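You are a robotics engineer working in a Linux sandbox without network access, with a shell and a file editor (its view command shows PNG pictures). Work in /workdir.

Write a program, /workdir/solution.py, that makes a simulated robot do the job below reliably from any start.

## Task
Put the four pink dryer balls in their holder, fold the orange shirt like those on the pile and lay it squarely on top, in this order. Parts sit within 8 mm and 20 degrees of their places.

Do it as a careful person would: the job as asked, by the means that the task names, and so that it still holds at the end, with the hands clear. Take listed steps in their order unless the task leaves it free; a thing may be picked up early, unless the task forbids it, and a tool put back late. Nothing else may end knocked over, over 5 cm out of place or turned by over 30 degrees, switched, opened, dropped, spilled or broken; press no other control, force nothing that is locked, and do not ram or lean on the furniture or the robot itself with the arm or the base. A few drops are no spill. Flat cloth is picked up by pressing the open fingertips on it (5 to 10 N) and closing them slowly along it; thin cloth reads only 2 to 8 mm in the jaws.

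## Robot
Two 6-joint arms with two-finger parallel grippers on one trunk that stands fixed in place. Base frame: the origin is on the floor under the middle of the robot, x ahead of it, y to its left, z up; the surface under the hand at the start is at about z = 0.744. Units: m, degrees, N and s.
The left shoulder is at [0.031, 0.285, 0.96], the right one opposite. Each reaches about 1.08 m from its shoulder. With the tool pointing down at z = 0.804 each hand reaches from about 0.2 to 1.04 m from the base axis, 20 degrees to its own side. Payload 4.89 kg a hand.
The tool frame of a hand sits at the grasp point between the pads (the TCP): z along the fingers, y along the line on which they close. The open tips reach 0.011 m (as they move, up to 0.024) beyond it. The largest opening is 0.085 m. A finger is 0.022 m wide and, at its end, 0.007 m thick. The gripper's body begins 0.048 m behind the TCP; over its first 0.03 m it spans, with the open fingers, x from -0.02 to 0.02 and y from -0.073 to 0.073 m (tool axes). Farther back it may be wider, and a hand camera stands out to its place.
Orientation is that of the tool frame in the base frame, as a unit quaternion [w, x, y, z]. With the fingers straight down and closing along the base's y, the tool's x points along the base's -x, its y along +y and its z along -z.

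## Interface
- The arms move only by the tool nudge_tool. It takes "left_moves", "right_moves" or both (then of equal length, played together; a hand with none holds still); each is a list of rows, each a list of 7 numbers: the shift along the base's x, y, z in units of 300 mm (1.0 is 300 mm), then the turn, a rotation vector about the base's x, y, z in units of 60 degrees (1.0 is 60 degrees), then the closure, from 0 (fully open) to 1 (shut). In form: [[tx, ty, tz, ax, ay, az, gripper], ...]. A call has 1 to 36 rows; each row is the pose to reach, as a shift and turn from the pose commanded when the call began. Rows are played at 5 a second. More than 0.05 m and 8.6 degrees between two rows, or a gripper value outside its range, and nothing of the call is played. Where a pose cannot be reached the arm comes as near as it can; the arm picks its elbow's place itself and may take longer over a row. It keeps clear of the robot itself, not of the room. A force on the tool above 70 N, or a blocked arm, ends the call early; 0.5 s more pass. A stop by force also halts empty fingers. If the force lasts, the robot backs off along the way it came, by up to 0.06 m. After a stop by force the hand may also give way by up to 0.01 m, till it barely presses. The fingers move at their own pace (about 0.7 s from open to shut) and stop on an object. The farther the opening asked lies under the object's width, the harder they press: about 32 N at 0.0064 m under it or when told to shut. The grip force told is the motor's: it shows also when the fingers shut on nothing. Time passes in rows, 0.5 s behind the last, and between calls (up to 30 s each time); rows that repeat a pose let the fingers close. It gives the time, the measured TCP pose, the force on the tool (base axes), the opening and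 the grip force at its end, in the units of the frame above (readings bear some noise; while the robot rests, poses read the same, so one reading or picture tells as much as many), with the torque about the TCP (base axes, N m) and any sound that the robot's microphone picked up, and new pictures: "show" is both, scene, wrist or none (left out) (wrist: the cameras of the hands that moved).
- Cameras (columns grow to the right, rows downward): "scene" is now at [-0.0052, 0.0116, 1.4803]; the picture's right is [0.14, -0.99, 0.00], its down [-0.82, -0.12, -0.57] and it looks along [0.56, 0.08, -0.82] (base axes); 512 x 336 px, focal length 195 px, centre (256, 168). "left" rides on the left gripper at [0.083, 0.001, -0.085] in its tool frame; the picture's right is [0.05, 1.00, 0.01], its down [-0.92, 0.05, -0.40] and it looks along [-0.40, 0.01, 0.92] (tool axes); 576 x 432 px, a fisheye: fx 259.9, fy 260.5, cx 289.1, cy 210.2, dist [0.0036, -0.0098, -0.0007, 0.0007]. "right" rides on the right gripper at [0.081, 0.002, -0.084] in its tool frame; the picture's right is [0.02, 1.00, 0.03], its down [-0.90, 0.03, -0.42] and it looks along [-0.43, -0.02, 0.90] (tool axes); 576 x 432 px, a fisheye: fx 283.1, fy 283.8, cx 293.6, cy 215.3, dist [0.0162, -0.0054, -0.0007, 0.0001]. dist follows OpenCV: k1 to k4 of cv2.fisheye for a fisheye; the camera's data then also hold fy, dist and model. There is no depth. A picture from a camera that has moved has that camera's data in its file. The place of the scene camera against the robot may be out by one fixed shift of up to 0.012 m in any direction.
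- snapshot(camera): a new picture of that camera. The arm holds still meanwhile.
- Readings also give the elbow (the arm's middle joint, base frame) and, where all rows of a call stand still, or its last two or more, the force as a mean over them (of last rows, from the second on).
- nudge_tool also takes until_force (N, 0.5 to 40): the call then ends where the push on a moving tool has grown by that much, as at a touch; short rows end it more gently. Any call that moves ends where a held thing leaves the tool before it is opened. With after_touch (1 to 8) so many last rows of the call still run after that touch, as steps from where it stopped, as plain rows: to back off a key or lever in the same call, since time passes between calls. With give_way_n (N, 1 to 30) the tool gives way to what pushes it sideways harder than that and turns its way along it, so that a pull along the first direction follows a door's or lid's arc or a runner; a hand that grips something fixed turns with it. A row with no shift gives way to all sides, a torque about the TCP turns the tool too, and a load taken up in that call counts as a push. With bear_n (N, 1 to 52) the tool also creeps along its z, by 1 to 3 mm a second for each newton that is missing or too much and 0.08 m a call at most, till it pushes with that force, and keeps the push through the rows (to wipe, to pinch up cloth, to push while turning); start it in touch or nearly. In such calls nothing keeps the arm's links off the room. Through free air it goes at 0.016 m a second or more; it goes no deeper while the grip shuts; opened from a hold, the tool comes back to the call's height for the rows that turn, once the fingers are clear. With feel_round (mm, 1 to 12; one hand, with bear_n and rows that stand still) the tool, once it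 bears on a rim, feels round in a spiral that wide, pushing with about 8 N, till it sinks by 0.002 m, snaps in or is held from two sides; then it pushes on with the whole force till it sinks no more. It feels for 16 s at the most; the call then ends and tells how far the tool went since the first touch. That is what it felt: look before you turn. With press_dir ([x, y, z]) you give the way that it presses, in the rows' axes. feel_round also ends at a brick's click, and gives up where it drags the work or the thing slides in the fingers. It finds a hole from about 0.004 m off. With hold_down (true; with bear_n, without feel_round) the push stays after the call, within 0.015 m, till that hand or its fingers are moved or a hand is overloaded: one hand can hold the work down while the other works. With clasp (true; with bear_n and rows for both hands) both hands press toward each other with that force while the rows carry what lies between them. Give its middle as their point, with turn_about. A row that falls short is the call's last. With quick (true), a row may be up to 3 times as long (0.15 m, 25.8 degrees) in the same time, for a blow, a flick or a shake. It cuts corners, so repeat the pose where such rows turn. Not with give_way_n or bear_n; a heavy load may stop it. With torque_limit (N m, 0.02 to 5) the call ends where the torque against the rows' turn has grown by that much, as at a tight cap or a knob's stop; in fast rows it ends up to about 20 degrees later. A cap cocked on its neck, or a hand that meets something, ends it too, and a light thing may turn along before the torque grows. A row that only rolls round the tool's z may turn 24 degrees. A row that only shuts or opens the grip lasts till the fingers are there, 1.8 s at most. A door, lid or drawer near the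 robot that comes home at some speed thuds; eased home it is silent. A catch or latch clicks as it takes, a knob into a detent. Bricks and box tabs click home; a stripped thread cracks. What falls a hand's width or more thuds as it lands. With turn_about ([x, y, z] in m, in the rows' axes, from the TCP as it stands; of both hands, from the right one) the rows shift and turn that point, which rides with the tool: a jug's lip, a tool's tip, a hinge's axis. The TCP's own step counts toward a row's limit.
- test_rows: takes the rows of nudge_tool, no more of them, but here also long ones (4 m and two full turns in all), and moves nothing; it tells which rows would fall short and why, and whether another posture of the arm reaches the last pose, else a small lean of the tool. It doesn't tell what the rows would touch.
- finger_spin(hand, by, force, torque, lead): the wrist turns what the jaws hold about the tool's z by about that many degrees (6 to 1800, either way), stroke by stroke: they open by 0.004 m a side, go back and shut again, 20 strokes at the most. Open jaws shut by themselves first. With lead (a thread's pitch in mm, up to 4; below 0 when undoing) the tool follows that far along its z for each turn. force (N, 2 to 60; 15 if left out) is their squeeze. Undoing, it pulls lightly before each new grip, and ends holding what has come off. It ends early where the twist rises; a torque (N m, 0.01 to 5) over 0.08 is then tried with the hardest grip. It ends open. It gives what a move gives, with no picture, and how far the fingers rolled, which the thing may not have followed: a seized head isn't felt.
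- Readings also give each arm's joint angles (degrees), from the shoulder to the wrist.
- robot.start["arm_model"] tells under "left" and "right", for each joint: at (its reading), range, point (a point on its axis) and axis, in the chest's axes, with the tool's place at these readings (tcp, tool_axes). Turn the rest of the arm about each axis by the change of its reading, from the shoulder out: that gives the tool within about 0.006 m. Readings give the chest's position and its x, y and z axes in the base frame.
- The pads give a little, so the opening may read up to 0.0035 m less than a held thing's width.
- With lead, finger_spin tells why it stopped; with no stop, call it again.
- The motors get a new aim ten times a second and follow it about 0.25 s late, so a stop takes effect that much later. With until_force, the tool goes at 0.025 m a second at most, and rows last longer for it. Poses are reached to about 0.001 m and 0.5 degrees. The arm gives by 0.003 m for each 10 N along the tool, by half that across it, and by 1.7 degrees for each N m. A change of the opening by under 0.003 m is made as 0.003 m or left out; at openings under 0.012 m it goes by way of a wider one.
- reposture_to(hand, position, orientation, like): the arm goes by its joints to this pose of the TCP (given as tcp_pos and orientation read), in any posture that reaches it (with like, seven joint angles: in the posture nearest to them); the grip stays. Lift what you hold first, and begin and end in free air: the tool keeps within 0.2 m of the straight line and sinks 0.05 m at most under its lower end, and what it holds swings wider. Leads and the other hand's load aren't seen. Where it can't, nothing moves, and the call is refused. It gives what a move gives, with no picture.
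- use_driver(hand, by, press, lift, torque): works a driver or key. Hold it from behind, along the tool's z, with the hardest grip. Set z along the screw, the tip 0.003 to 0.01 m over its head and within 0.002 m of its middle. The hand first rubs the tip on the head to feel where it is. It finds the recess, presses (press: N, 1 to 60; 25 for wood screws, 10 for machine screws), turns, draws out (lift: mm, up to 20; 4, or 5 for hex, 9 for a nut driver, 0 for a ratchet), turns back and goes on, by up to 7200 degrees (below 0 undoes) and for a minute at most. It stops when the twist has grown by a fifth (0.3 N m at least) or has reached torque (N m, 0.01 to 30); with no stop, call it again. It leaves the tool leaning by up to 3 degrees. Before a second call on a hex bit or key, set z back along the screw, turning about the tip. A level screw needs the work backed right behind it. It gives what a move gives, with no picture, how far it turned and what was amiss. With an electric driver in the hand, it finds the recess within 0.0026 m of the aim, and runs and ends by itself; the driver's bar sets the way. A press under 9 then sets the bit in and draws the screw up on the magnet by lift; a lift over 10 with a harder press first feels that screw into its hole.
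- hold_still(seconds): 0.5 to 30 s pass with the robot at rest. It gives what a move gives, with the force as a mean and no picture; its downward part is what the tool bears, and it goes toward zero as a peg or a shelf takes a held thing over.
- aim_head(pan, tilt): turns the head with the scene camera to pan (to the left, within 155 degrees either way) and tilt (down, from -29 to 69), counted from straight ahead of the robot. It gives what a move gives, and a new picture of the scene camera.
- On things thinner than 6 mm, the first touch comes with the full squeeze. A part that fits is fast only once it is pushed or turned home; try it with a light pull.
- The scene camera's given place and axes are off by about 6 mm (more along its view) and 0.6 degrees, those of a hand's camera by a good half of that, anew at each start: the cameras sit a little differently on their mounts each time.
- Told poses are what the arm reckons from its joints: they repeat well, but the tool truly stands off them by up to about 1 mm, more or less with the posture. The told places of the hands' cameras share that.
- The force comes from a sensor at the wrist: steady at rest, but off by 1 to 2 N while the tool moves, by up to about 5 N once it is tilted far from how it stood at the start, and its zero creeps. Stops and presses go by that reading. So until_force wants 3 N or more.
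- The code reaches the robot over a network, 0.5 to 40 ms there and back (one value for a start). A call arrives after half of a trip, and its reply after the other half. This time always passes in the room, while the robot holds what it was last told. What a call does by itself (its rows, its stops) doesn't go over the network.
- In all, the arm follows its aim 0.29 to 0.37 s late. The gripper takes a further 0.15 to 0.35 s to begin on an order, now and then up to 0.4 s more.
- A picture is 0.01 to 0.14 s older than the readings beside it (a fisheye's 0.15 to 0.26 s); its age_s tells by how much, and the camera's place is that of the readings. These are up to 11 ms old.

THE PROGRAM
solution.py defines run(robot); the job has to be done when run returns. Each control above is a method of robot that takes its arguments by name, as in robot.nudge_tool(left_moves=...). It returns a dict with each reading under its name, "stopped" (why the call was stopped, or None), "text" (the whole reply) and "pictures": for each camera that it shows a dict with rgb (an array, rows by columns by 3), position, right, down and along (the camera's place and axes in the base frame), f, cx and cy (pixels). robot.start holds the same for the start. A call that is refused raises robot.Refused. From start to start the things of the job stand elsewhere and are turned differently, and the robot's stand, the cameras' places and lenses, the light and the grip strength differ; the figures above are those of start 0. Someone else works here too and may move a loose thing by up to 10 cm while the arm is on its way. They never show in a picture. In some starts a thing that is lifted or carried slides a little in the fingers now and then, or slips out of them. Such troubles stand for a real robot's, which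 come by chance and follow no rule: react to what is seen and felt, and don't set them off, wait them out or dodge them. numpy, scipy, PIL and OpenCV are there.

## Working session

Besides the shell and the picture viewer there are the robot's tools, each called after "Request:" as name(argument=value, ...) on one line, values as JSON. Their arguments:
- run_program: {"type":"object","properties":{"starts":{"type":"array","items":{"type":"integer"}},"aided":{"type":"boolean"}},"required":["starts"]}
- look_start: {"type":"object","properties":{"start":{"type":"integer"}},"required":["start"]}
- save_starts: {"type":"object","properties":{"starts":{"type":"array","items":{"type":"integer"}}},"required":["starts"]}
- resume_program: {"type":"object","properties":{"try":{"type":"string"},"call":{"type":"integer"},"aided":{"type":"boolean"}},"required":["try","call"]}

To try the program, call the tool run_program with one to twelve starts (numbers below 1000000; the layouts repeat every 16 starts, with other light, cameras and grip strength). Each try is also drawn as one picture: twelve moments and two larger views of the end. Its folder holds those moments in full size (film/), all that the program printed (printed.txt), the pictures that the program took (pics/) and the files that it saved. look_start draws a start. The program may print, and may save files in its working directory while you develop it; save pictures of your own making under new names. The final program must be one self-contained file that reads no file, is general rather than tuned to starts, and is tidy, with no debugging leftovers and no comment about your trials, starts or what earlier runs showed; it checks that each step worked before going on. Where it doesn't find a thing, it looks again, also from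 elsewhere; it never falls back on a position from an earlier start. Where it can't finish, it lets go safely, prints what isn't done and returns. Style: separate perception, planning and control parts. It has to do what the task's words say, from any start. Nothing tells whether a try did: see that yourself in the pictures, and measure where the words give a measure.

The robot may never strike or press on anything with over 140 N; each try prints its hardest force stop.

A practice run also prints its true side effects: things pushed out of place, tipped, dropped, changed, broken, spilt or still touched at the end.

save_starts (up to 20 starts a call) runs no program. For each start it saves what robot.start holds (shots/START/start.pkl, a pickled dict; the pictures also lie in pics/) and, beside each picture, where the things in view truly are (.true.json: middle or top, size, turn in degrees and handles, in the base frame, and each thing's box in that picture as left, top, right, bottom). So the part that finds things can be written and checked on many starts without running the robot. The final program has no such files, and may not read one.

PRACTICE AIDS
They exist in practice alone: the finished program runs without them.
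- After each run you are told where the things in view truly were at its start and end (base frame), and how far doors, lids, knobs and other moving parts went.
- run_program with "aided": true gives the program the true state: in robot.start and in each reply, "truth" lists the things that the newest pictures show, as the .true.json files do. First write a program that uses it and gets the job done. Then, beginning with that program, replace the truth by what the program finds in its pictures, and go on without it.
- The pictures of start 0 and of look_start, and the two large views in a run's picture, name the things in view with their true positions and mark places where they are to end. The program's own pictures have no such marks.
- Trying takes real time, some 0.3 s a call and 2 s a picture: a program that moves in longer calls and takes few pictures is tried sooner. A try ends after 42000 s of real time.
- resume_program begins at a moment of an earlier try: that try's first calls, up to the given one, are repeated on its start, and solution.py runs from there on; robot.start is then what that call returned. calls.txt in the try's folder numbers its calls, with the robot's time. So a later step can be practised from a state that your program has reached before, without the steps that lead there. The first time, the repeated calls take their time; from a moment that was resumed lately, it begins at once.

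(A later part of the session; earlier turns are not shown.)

View /workdir/pics/m_right0.png

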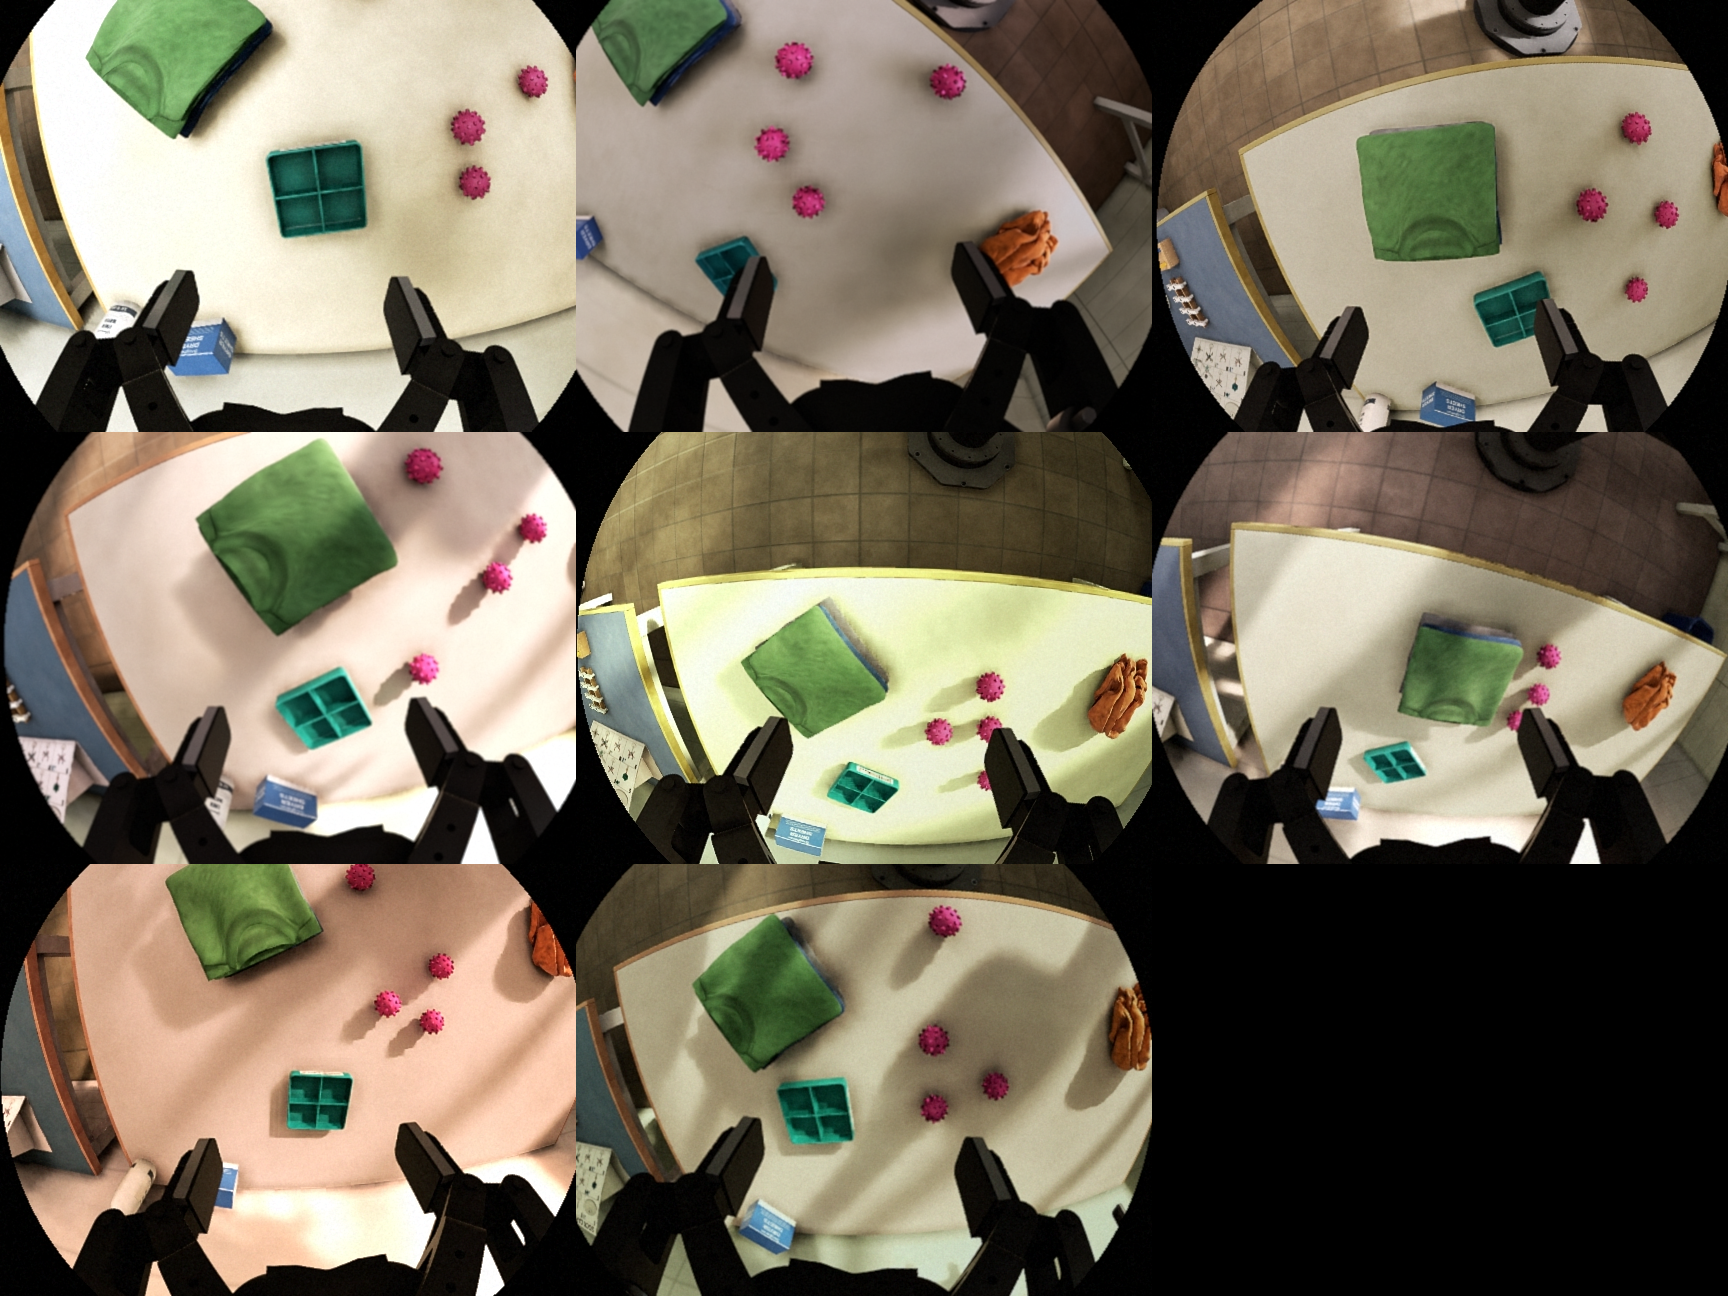

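View /workdir/pics/m_left0.png

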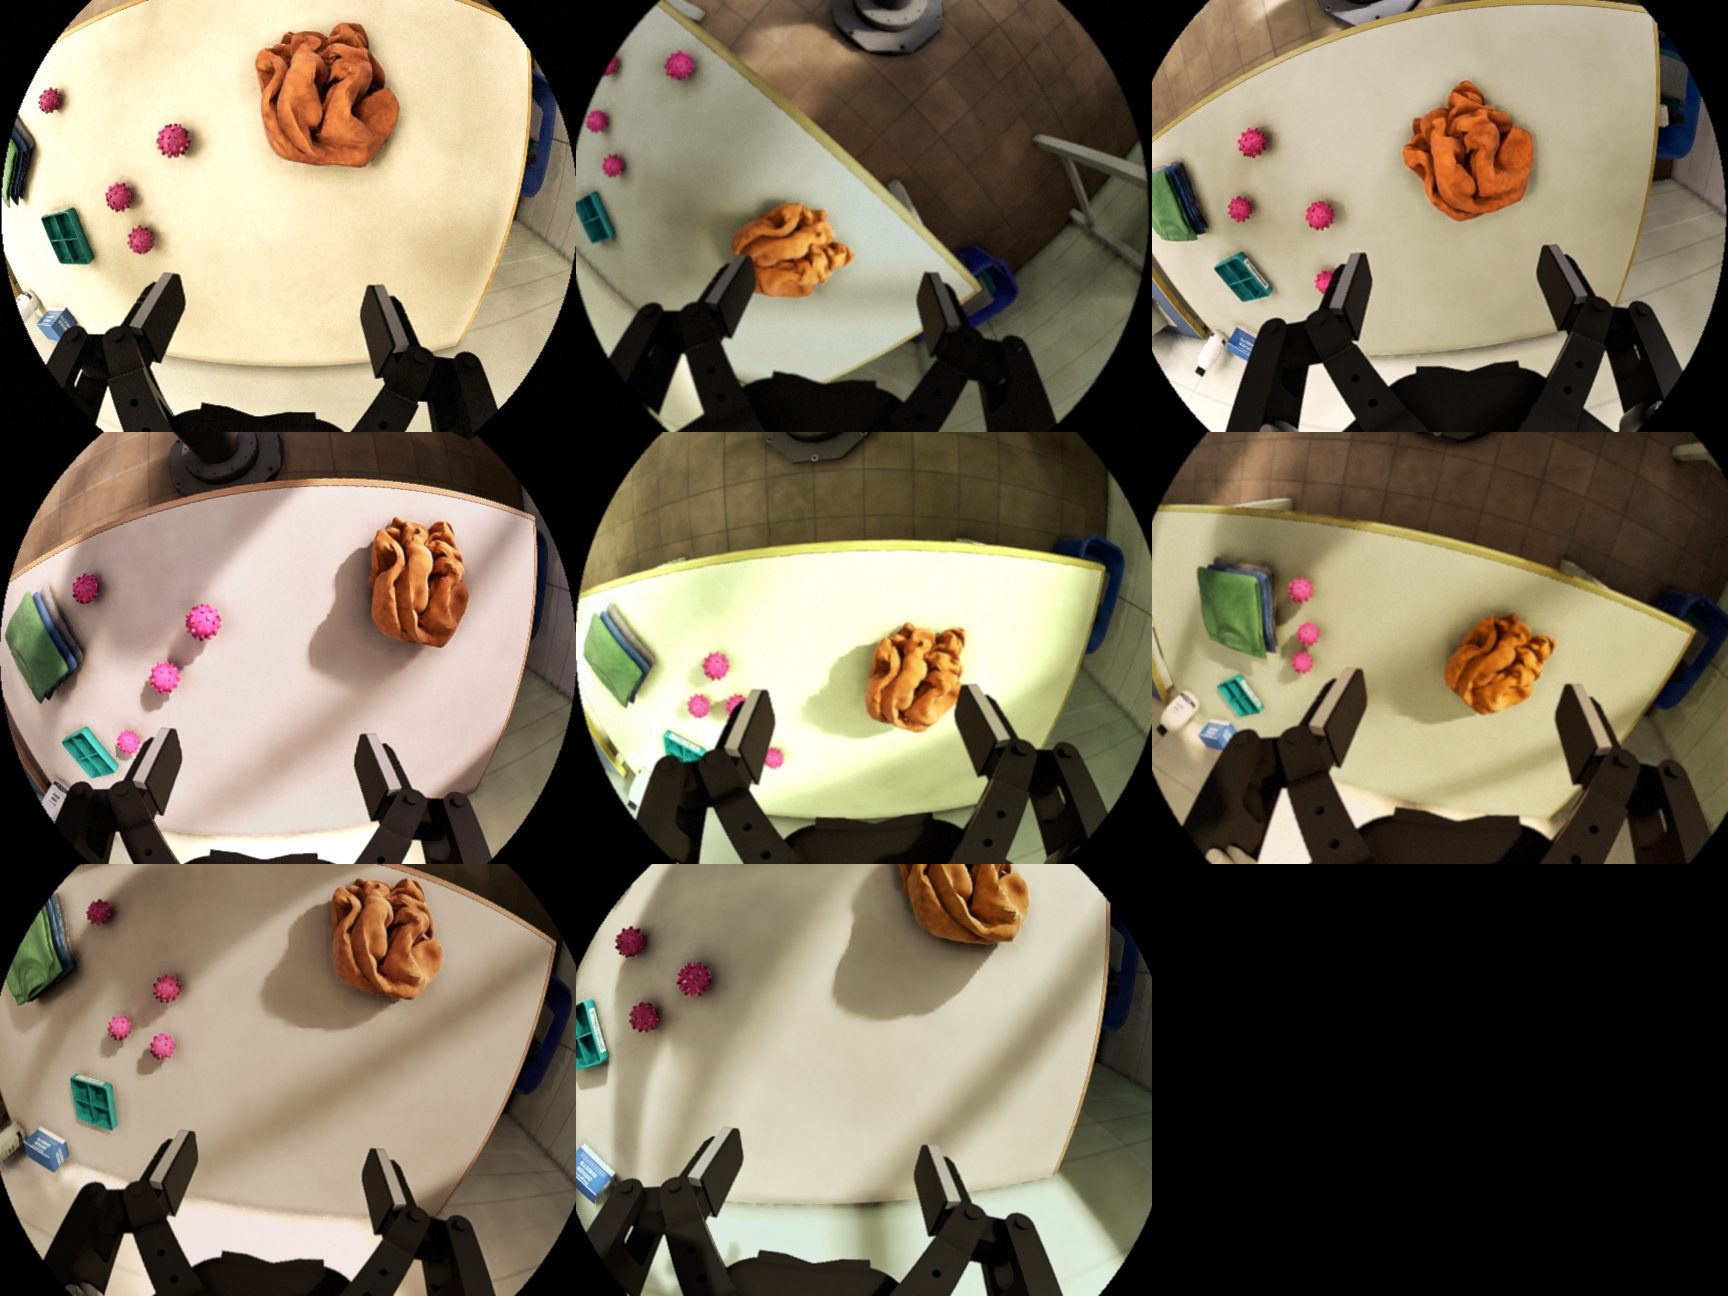

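```bash
mkdir -p /workdir/dev && cd /workdir && cat > dev/base0.py <<'E'
import time, pickle
import numpy as np, cv2
from scipy.spatial.transform import Rotation as Rot, Slerp
HANDS=('left','right')
DOWN=Rot.from_matrix([[-1,0,0],[0,1,0],[0,0,-1]])
def down(yaw=0.0,pitch=0.0):
    "pitch>0 leans fingers toward the yaw direction"
    return Rot.from_euler('z',yaw,degrees=True)*Rot.from_euler('y',-pitch,degrees=True)*DOWN
def quat(q): return Rot.from_quat([q[1],q[2],q[3],q[0]])
class Arms:
    def __init__(s,robot):
        s.r=robot; s.last=robot.start; s.n=0; s.t0=time.time()
        s.p={};s.R={};s.g={}
        for h in HANDS:
            s.sync(h); s.g[h]=1.0 if s.last[h+'_grip_force']>5 else float(np.clip(1-s.last[h+'_finger_gap']/0.085,0,1))
    def sync(s,h):
        s.p[h]=np.array(s.last[h+'_tcp_pos'],float); s.R[h]=quat(s.last[h+'_orientation'])
    def log(s,tag=''):
        l=s.last
        print(f"[{s.n}] {tag} t={l['t']:.1f} real={time.time()-s.t0:.0f}",*[f"{h[0]}:{l[h+'_tcp_pos']} F{l[h+'_wrist_force']} gap {l[h+'_finger_gap']}" for h in HANDS],l['stopped'] or '',flush=True)
    def play(s,tracks,**kw):
        n=len(next(iter(tracks.values())))
        for a in range(0,n,36):
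            args={}
            for h,tr in tracks.items():
                args[h+'_moves']=[[*((p-s.p[h])/0.3).tolist(),*((R*s.R[h].inv()).as_rotvec(degrees=True)/60).tolist(),float(g)] for p,R,g in tr[a:a+36]]
            s.last=s.r.nudge_tool(**args,**kw); s.n+=1
            for h,tr in tracks.items():
                s.p[h],s.R[h],s.g[h]=tr[a:a+36][-1]
                if s.last['stopped'] or 'bear_n' in kw or np.linalg.norm(s.p[h]-s.last[h+'_tcp_pos'])>0.006: s.sync(h)
            s.log()
            if s.last['stopped']: break
        return s.last
    def go(s,*legs,step=0.045,turn=8.0,**kw):
        "legs: dict hand->(p,R,g) (None keeps), optional 'n'"
        hs=[h for h in HANDS if any(h in l for l in legs)]
        cur={h:(s.p[h],s.R[h],s.g[h]) for h in hs}; tr={h:[] for h in hs}
        for l in legs:
            tg={h:tuple(c if v is None else v for c,v in zip(cur[h],l.get(h,(None,)*3))) for h in hs}
            tg={h:(np.array(v[0],float),v[1],v[2]) for h,v in tg.items()}
            n=l.get('n',1)
            for h in hs:
                n=max(n,int(np.ceil(np.linalg.norm(tg[h][0]-cur[h][0])/l.get('step',step))),int(np.ceil(np.degrees((tg[h][1]*cur[h][1].inv()).magnitude())/turn)))
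            for h in hs:
                rv=(tg[h][1]*cur[h][1].inv()).as_rotvec()
                for i in range(1,n+1):
                    u=i/n
                    tr[h].append((cur[h][0]*(1-u)+tg[h][0]*u,Rot.from_rotvec(rv*u)*cur[h][1],cur[h][2]*(1-u)+tg[h][2]*u))
            cur=tg
        return s.play(tr,**kw)
    def snap(s,c,name=None):
        r=s.r.snapshot(camera=c); s.n+=1
        if 'truth' in r:
            for t in r['truth']:
                if 'orange' in t['name']: print('   truth',s.n,{k:v for k,v in t.items() if k not in('name','box')})
        return r
E
cat dev/base0.py > solution.py; cat >> solution.py <<'E'
def run(robot):
    A=Arms(robot)
    import os; print(os.getcwd())
    print(robot.start['truth'])
    A.go({'left':([0.50,0.218,0.92],down(0),0),'right':([0.53,-0.468,0.92],down(0),0)})
    print(A.last['text'])
    r=A.snap('left');A.snap('right'); print(r.keys(), r['text'])
    A.log()
    A.go({'left':([0.43,0.218,0.85],down(0),0.2),'right':([0.66,-0.36,0.86],down(-140,55),0)})
    A.snap('right')
    A.go({'left':([0.43,0.218,0.79],None,None)},{'left':(None,None,1),'n':5},{'left':(None,None,1),'n':2})
    A.go({'left':([0.5,0.1,1.3],None,None),'right':([0.6,-0.36,1.0],down(-60,0),0)})
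    A.snap('scene')
    A.go({'right':([0.5,-0.25,1.0],down(60,30),0)},{'right':([0.5,-0.2,1.0],down(90,90),0)})
    A.snap('right');A.snap('scene');A.snap('left')
    A.log()
E
```

```text
(no output)
```

Request:
run_program(starts=[0], aided=true)

```text
start 0: the program ran to its end; ended at 21 s after 12 calls; force stops 0; side effects: tot shirt is still touched; picture: runs/003_start0/film.png
truly, at the start (base frame, m): ball holder middle [0.684, -0.283, 0.757], turned -80.0 degrees; dryer ball middle [0.582, -0.088, 0.768], turned -127.0 degrees; dryer ball middle [0.403, -0.247, 0.768], turned 171.0 degrees; dryer ball middle [0.496, 0.024, 0.768], turned -160.0 degrees; dryer ball middle [0.658, -0.06, 0.768], turned -97.0 degrees; orange toddler shirt middle [0.428, 0.218, 0.768], its own corners (two of the hem, then the upper outer ends) [[0.349, 0.179, 0.746], [0.334, 0.252, 0.747], [0.42, 0.305, 0.747], [0.494, 0.202, 0.745]], the middle of its top edge [0.468, 0.296, 0.76], 20% lying open; folded toddler shirt middle [0.486, -0.468, 0.804]; folded toddler shirt middle [0.491, -0.464, 0.78]; folded toddler shirt middle [0.482, -0.465, 0.756]
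truly, at the end (base frame, m): ball holder middle [0.684, -0.283, 0.757], turned -80.0 degrees; dryer ball middle [0.582, -0.088, 0.768], turned -127.0 degrees; dryer ball middle [0.403, -0.247, 0.768], turned 171.0 degrees; dryer ball middle [0.496, 0.024, 0.768], turned -160.0 degrees; dryer ball middle [0.658, -0.06, 0.768], turned -97.0 degrees; orange toddler shirt middle [0.502, 0.102, 1.174], its own corners (two of the hem, then the upper outer ends) [[0.474, 0.08, 0.929], [0.419, 0.14, 1.036], [0.494, 0.114, 1.181], [0.564, 0.069, 1.086]], the middle of its top edge [0.499, 0.172, 1.171], 10% lying open; folded toddler shirt middle [0.486, -0.468, 0.804]; folded toddler shirt middle [0.491, -0.464, 0.78]; folded toddler shirt middle [0.482, -0.465, 0.756]
.468, 0.296, 0.76]}
dict_keys(['stopped', 'text', 'taken', 'truth', 'pictures']) taken
[3]  t=1.7 real=2 l:[0.4993, 0.2185, 0.9199] F[-0.3, 0.2, 0.9] gap 0.0852 r:[0.5294, -0.4681, 0.9199] F[0.3, -0.1, 0.0] gap 0.0852 
[4]  t=6.1 real=5 l:[0.4298, 0.2179, 0.8501] F[-0.3, 0.5, 0.0] gap 0.0692 r:[0.6597, -0.3597, 0.8603] F[-3.0, -3.6, 3.7] gap 0.0852 
   truth 5 {'centre': [0.428, 0.218, 0.768], 'corners': [[0.515, 0.177, 0.772], [0.489, 0.307, 0.761], [0.33, 0.27, 0.75], [0.379, 0.143, 0.769]], 'top_z': 0.815, 'own_corners': [[0.349, 0.179, 0.746], [0.334, 0.252, 0.747], [0.42, 0.305, 0.747], [0.494, 0.202, 0.745]], 'lies_open': 0.2, 'neck': [0.468, 0.296, 0.76]}
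[6]  t=11.8 real=79 l:[0.4298, 0.2184, 0.7908] F[-0.2, 1.3, 2.5] gap 0.0127 r:[0.6597, -0.3598, 0.8601] F[-2.9, -3.5, 3.4] gap 0.0852 
[7]  t=14.8 real=121 l:[0.4994, 0.1003, 1.3001] F[0.1, 0.5, -0.6] gap 0.0127 r:[0.6003, -0.3594, 0.9999] F[0.1, -0.4, -1.1] gap 0.0852 
   truth 8 {'centre': [0.505, 0.1, 1.174], 'corners': [[0.581, 0.112, 1.046], [0.49, 0.172, 1.177], [0.412, 0.101, 1.223], [0.557, 0.048, 1.084]], 'top_z': 1.313, 'own_corners': [[0.506, 0.073, 0.925], [0.421, 0.128, 1.034], [0.494, 0.113, 1.181], [0.568, 0.07, 1.086]], 'lies_open': 0.1, 'neck': [0.497, 0.172, 1.172]}
[9]  t=20.6 real=195 l:[0.4996, 0.1007, 1.2998] F[-0.7, 1.2, -0.8] gap 0.0127 r:[0.5009, -0.199, 1.0004] F[1.4, -0.5, -2.5] gap 0.0852 
   truth 10 {'centre': [0.502, 0.102, 1.174], 'corners': [[0.563, 0.12, 1.041], [0.424, 0.145, 1.036], [0.416, 0.09, 1.222], [0.555, 0.046, 1.084]], 'top_z': 1.312, 'own_corners': [[0.475, 0.08, 0.929], [0.419, 0.14, 1.036], [0.493, 0.114, 1.181], [0.564, 0.069, 1.086]], 'lies_open': 0.1, 'neck': [0.499, 0.172, 1.171]}
   truth 11 {'centre': [0.502, 0.102, 1.174], 'corners': [[0.563, 0.12, 1.041], [0.424, 0.145, 1.036], [0.417, 0.091, 1.222], [0.555, 0.046, 1.084]], 'top_z': 1.312, 'own_corners': [[0.474, 0.08, 0.929], [0.419, 0.14, 1.036], [0.494, 0.114, 1.181], [0.564, 0.069, 1.086]], 'lies_open': 0.1, 'neck': [0.499, 0.172, 1.171]}
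   truth 12 {'centre': [0.502, 0.102, 1.174], 'corners': [[0.563, 0.12, 1.041], [0.424, 0.145, 1.036], [0.417, 0.091, 1.222], [0.555, 0.046, 1.084]], 'top_z': 1.312, 'own_corners': [[0.474, 0.08, 0.929], [0.419, 0.14, 1.036], [0.494, 0.114, 1.181], [0.564, 0.069, 1.086]], 'lies_open': 0.1, 'neck': [0.499, 0.172, 1.171]}
[12]  t=20.6 real=197 l:[0.4996, 0.1007, 1.2998] F[-0.7, 1.2, -0.8] gap 0.0127 r:[0.5009, -0.199, 1.0004] F[1.4, -0.5, -2.5] gap 0.0852
```

```bash
cd /workdir/runs/003_start0; ls -R; cat calls.txt | cut -c1-300; head -c 3500 printed.txt
```

```text
.:
calls.txt
film
film.png
pics
printed.txt
solution.py

./film:
00_0s.png
01_6s.png
02_6s.png
03_12s.png
04_12s.png
05_15s.png
06_15s.png
07_21s.png
08_21s.png
09_21s.png
10_21s.png
11_21s.png

./pics:
000_left.json
000_left.png
000_right.json
000_right.png
000_scene.json
000_scene.png
002_left.json
002_left.png
003_right.json
003_right.png
006_right.json
006_right.png
010_scene.json
010_scene.png
013_right.json
013_right.png
014_scene.json
014_scene.png
015_left.json
015_left.png
1 1.7 s nudge_tool
2 1.7 s snapshot
3 1.7 s snapshot
4 6.1 s nudge_tool
5 6.1 s snapshot
6 11.8 s nudge_tool
7 14.8 s nudge_tool
8 14.8 s snapshot
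9 20.6 s nudge_tool
10 20.6 s snapshot
11 20.6 s snapshot
12 20.6 s snapshot
/workdir/runs/003_start0
[{'name': 'ball holder', 'centre': [0.684, -0.283, 0.757], 'size': [0.12, 0.12, 0.025], 'yaw': -80.0, 'tilt': 0, 'foot_top_z': [0.744, 0.77]}, {'name': 'dryer ball', 'centre': [0.582, -0.088, 0.768], 'size': [0.049, 0.049, 0.048], 'yaw': -127.0, 'tilt': 0, 'foot_top_z': [0.744, 0.793]}, {'name': 'dryer ball', 'centre': [0.403, -0.247, 0.768], 'size': [0.049, 0.049, 0.048], 'yaw': 171.0, 'tilt': 0, 'foot_top_z': [0.744, 0.793]}, {'name': 'dryer ball', 'centre': [0.496, 0.024, 0.768], 'size': [0.049, 0.049, 0.048], 'yaw': -160.0, 'tilt': 0, 'foot_top_z': [0.744, 0.793]}, {'name': 'dryer ball', 'centre': [0.658, -0.06, 0.768], 'size': [0.049, 0.049, 0.048], 'yaw': -97.0, 'tilt': 0, 'foot_top_z': [0.744, 0.793]}, {'name': 'orange toddler shirt', 'centre': [0.428, 0.218, 0.768], 'corners': [[0.515, 0.177, 0.772], [0.489, 0.307, 0.761], [0.33, 0.27, 0.75], [0.379, 0.143, 0.769]], 'top_z': 0.815, 'own_corners': [[0.349, 0.179, 0.746], [0.334, 0.252, 0.747], [0.42, 0.305, 0.747], [0.494, 0.202, 0.745]], 'lies_open': 0.2, 'neck': [0.468, 0.296, 0.76]}, {'name': 'folded toddler shirt', 'centre': [0.486, -0.468, 0.804], 'corners': [[0.611, -0.456, 0.815], [0.483, -0.341, 0.815], [0.373, -0.455, 0.816], [0.486, -0.591, 0.815]], 'top_z': 0.817}, {'name': 'folded toddler shirt', 'centre': [0.491, -0.464, 0.78], 'corners': [[0.615, -0.45, 0.79], [0.485, -0.337, 0.79], [0.377, -0.452, 0.791], [0.493, -0.587, 0.79]], 'top_z': 0.792}, {'name': 'folded toddler shirt', 'centre': [0.482, -0.465, 0.756], 'corners': [[0.608, -0.456, 0.766], [0.482, -0.338, 0.767], [0.369, -0.448, 0.767], [0.478, -0.588, 0.767]], 'top_z': 0.768}]
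[1]  t=1.7 real=1 l:[0.4993, 0.2185, 0.9199] F[-0.3, 0.2, 0.9] gap 0.0852 r:[0.5294, -0.4681, 0.9199] F[0.3, -0.1, 0.0] gap 0.0852 
t: 1.7
left_tcp_pos: [0.4993, 0.2185, 0.9199]
left_orientation: [0.0, 0.0, 1.0, -0.001]
left_wrist_force: [-0.3, 0.2, 0.9]
left_ft_torque: [-0.03, -0.04, 0.0]
left_finger_gap: 0.0852
left_grip_force: 0.1
left_joint angles: [8.5, 5.5, 0.0, 118.8, 124.4, 89.9, 8.5]
left_elbow: [0.0989, 0.407, 1.3828]
right_tcp_pos: [0.5294, -0.4681, 0.9199]
right_orientation: [0.001, 0.0, 1.0, 0.002]
right_wrist_force: [0.3, -0.1, 0.0]
right_ft_torque: [0.03, 0.06, -0.01]
right_finger_gap: 0.0852
right_grip_force: 0.0
right_joint angles: [-22.4, 3.9, 0.0, 120.6, 124.6, 89.8, -22.5]
right_elbow: [0.0891, -0.4251, 1.3841]
left joints allow a turn about the tool's z of: [180.0, -160.0]
right joints allow a turn about the tool's z of: [190.0, -150.0]
chest position: [-0.0002, 0.0001, 0.9602]
chest axes: [[1.0, -0.0001, 0.0], [0.0001, 1.0, 0.0], [0.0, 0.0, 1.0]]
head pan, tilt: [8.2, 55.5]
   truth 2 {'centre': [0.428, 0.218, 0.768], 'corners': [[0.515, 0.177, 0.772], [0.489, 0.307, 0.761], [0.33, 0.27, 0.75], [0.379, 0.143, 0.769]], 'top_z': 0.815, 'own_corners': [[0.349, 0.179, 0.746], [0.334, 0.252, 0.747], [0.42, 0.305, 0.747], [0.494, 0.202, 0.745]], 'lies_open': 0.2, 'neck': [0.468, 0.296, 0.76]}
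   truth 3 {'centre': [0.428, 0.218, 0.768], 'corners': [[0.515, 0.177, 0.772], [0.489, 0.307, 0.761], [0.33, 0.27, 0.75], [0.379, 0.143, 0.769]], 'top_z': 0.815, 'own_corners': [[0.349, 0.179, 0.746], [0.334, 0.252, 0.747], [0.42, 0.305, 0.747], [0.494, 0.202, 0.745]], 'lies_open': 0.2, 'neck': [0.468, 0.296, 0.76]}
dict_keys(['stopped', 'text', 'taken', 'truth', 'pictures']) taken
[3]  t=1.7 real=2 l:[0.4993, 0.2185, 0.9199] F[-0.3, 0.2, 0.9] gap 0.0852 r:[0.5294, -0.4681, 0.9199] F[0.3, -0.1, 0.0] gap 0
```

View /workdir/runs/003_start0/film.png

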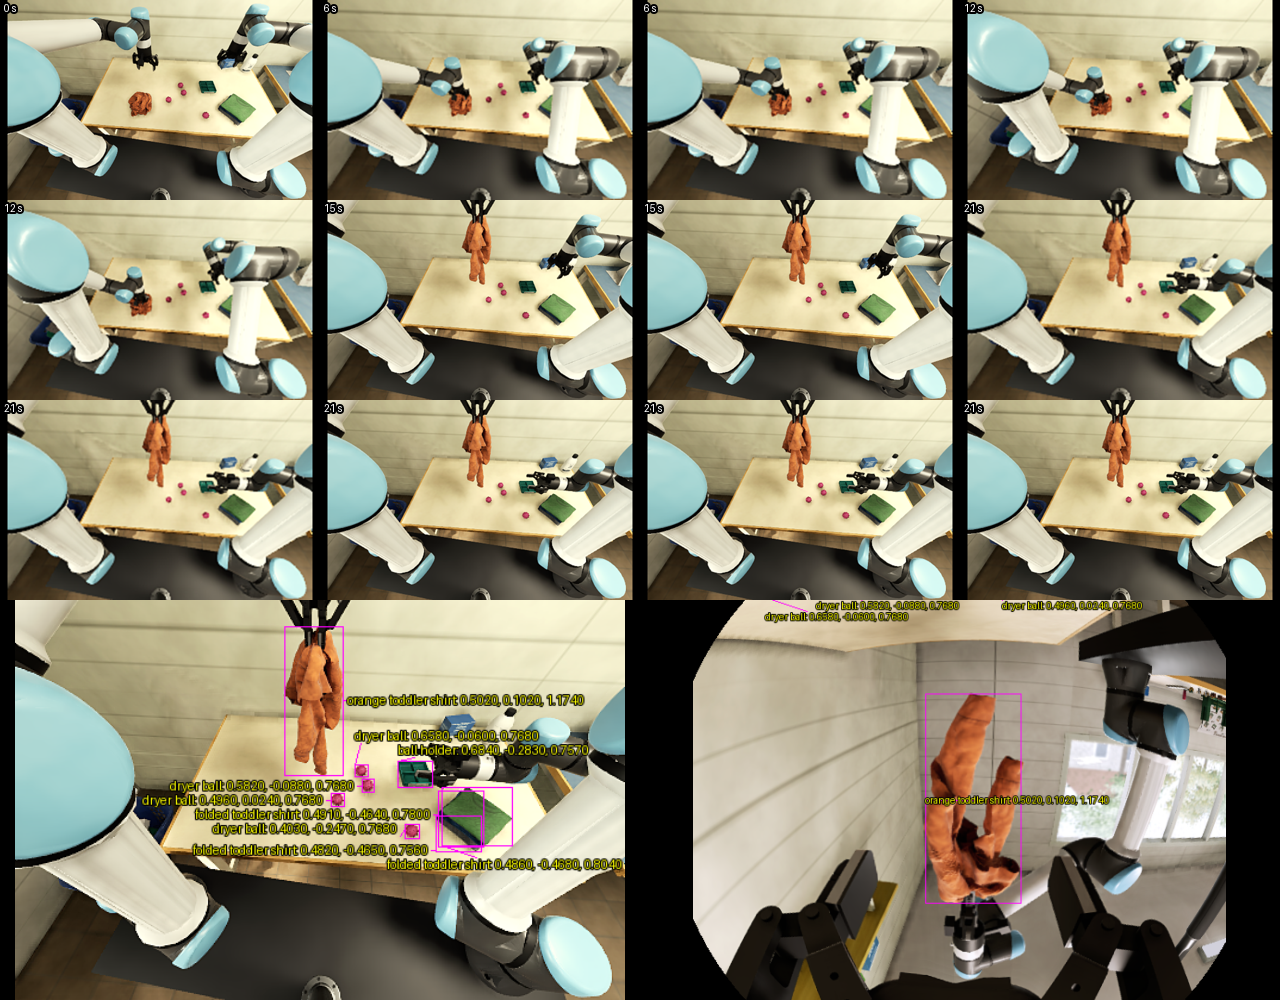

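```bash
cd /workdir; cat > dev/mont.py <<'E'
import sys
from PIL import Image, ImageDraw
def mont(files,out,cols=3,scale=1.0):
    ims=[Image.open(f).convert('RGB') for f in files]
    w=max(i.size[0] for i in ims);h=max(i.size[1] for i in ims)
    w=int(w*scale);h=int(h*scale)
    rows=(len(ims)+cols-1)//cols
    M=Image.new('RGB',(w*cols,h*rows))
    for i,(im,f) in enumerate(zip(ims,files)):
        im=im.resize((int(im.size[0]*scale),int(im.size[1]*scale)),Image.LANCZOS)
        d=ImageDraw.Draw(im); t='/'.join(x for x in f.split('/') if x not in('runs','pics'))[-40:]; d.rectangle((0,0,6*len(t),11),fill=0); d.text((1,0),t,fill=(255,255,0))
        M.paste(im,((i%cols)*w,(i//cols)*h))
    M.save(out)
if __name__=='__main__':
    mont(sys.argv[3:],'/workdir/pics/m.png',int(sys.argv[1]),float(sys.argv[2]))
E
P=runs/003_start0/pics; python3 dev/mont.py 2 1.4 $P/002_left.png $P/003_right.png $P/006_right.png $P/013_right.png
```

```text
(no output)
```

View /workdir/pics/m.png

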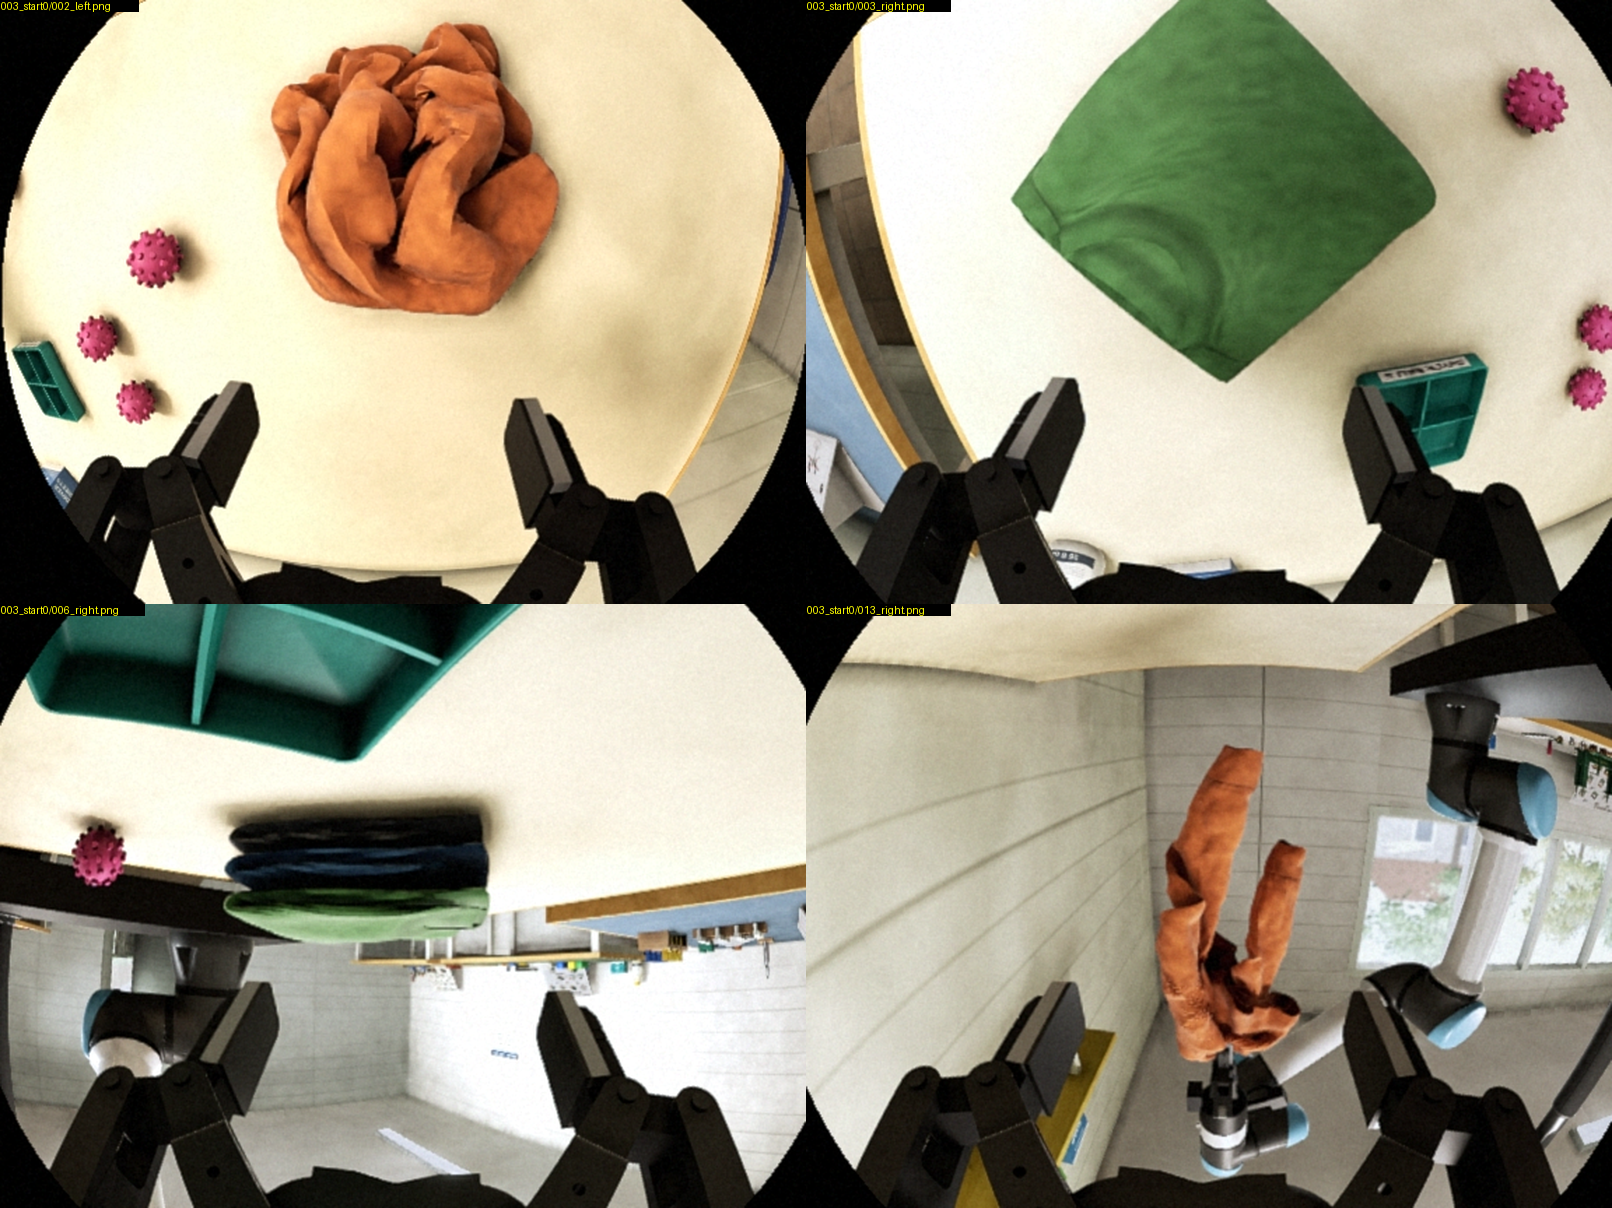

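```bash
cd /workdir; cat > dev/cam0.py <<'E'
import numpy as np, cv2
class View:
    def __init__(s,pic):
        s.rgb=np.asarray(pic['rgb']); s.pos=np.array(pic['position'],float)
        s.axes=np.array([pic['right'],pic['down'],pic['along']],float)
        s.f=np.array([pic['f'],pic.get('fy',pic['f'])],float); s.c=np.array([pic['cx'],pic['cy']],float)
        s.fish=pic.get('model')=='fisheye'; s.k=np.array(pic.get('dist',[0,0,0,0]),float)
    def bend(s,t):
        t2=t*t; k=s.k; return t*(1+t2*(k[0]+t2*(k[1]+t2*(k[2]+t2*k[3]))))
    def project(s,P):
        q=(np.asarray(P,float)-s.pos)@s.axes.T
        if s.fish:
            r=np.hypot(q[...,0],q[...,1])+1e-12
            sc=s.bend(np.minimum(np.arctan2(r,q[...,2]),1.6))/r
        else: sc=1/np.maximum(q[...,2],1e-3)
        return q[...,:2]*sc[...,None]*s.f+s.c
    def rays(s,uv):
        m=(np.asarray(uv,float)-s.c)/s.f; r=np.linalg.norm(m,axis=-1)+1e-12
        if s.fish:
            t=r.copy()
            for _ in range(8): t=t+(r-s.bend(t))
        else: t=np.arctan(r)
        return np.concatenate([m*(np.sin(t)/r)[...,None],np.cos(t)[...,None]],-1)@s.axes
    def onplane(s,uv,z):
        d=s.rays(uv); return s.pos+d*((z-s.pos[2])/d[...,2])[...,None]
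    def top(s,z,x0,x1,y0,y1,res,img=None):
        X,Y=np.meshgrid(np.arange(x1,x0,-res),np.arange(y1,y0,-res),indexing='ij')
        uv=s.project(np.stack([X,Y,X*0+z],-1)).astype(np.float32)
        return cv2.remap(s.rgb if img is None else img,uv[...,0],uv[...,1],cv2.INTER_LINEAR)
E
cat > dev/util.py <<'E'
import json,numpy as np,pickle
from PIL import Image
def load(path):
    path=path.replace('.png','')
    d=json.load(open(path+'.json')); d['rgb']=np.array(Image.open(path+'.png').convert('RGB')); return d
def truth(s):
    T={}
    for c in ['scene','left','right']:
        for t in json.load(open(f'/workdir/shots/{s}/pics/000_{c}.true.json'))['things']: T[(t['name'],tuple(t['centre']))]=t
    return list(T.values())
def start(s): return pickle.load(open(f'/workdir/shots/{s}/start.pkl','rb'))
def grid(ims,cols,out='/workdir/pics/m.png'):
    h=max(i.shape[0] for i in ims);w=max(i.shape[1] for i in ims)
    M=np.zeros(((len(ims)+cols-1)//cols*h,cols*w,3),np.uint8)
    for k,i in enumerate(ims):
        if i.ndim==2: i=np.dstack([i]*3)
        M[k//cols*h:k//cols*h+i.shape[0],k%cols*w:k%cols*w+i.shape[1]]=i
    Image.fromarray(M).save(out)
E
cd dev; python3 - <<'E'
from cam0 import *; from util import *
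ims=[]
for s in range(16):
    d=start(s); z=[t for t in truth(s) if t['name']=='ball holder'][0]['foot_top_z'][0]
    im=View(d['pictures']['scene']).top(z,-0.1,1.5,-1.3,1.1,0.006).copy()
    for y in(-.42,.42):
        c=(int((1.1-y)/.006),int((1.5-.06)/.006)); cv2.circle(im,c,int(.92/.006),(255,0,0),1); cv2.circle(im,c,4,(255,0,0),-1)
    cv2.putText(im,str(s),(5,20),0,.7,(255,255,0),2)
    ims.append(im)
grid(ims,4)
E
```

```text
(no output)
```

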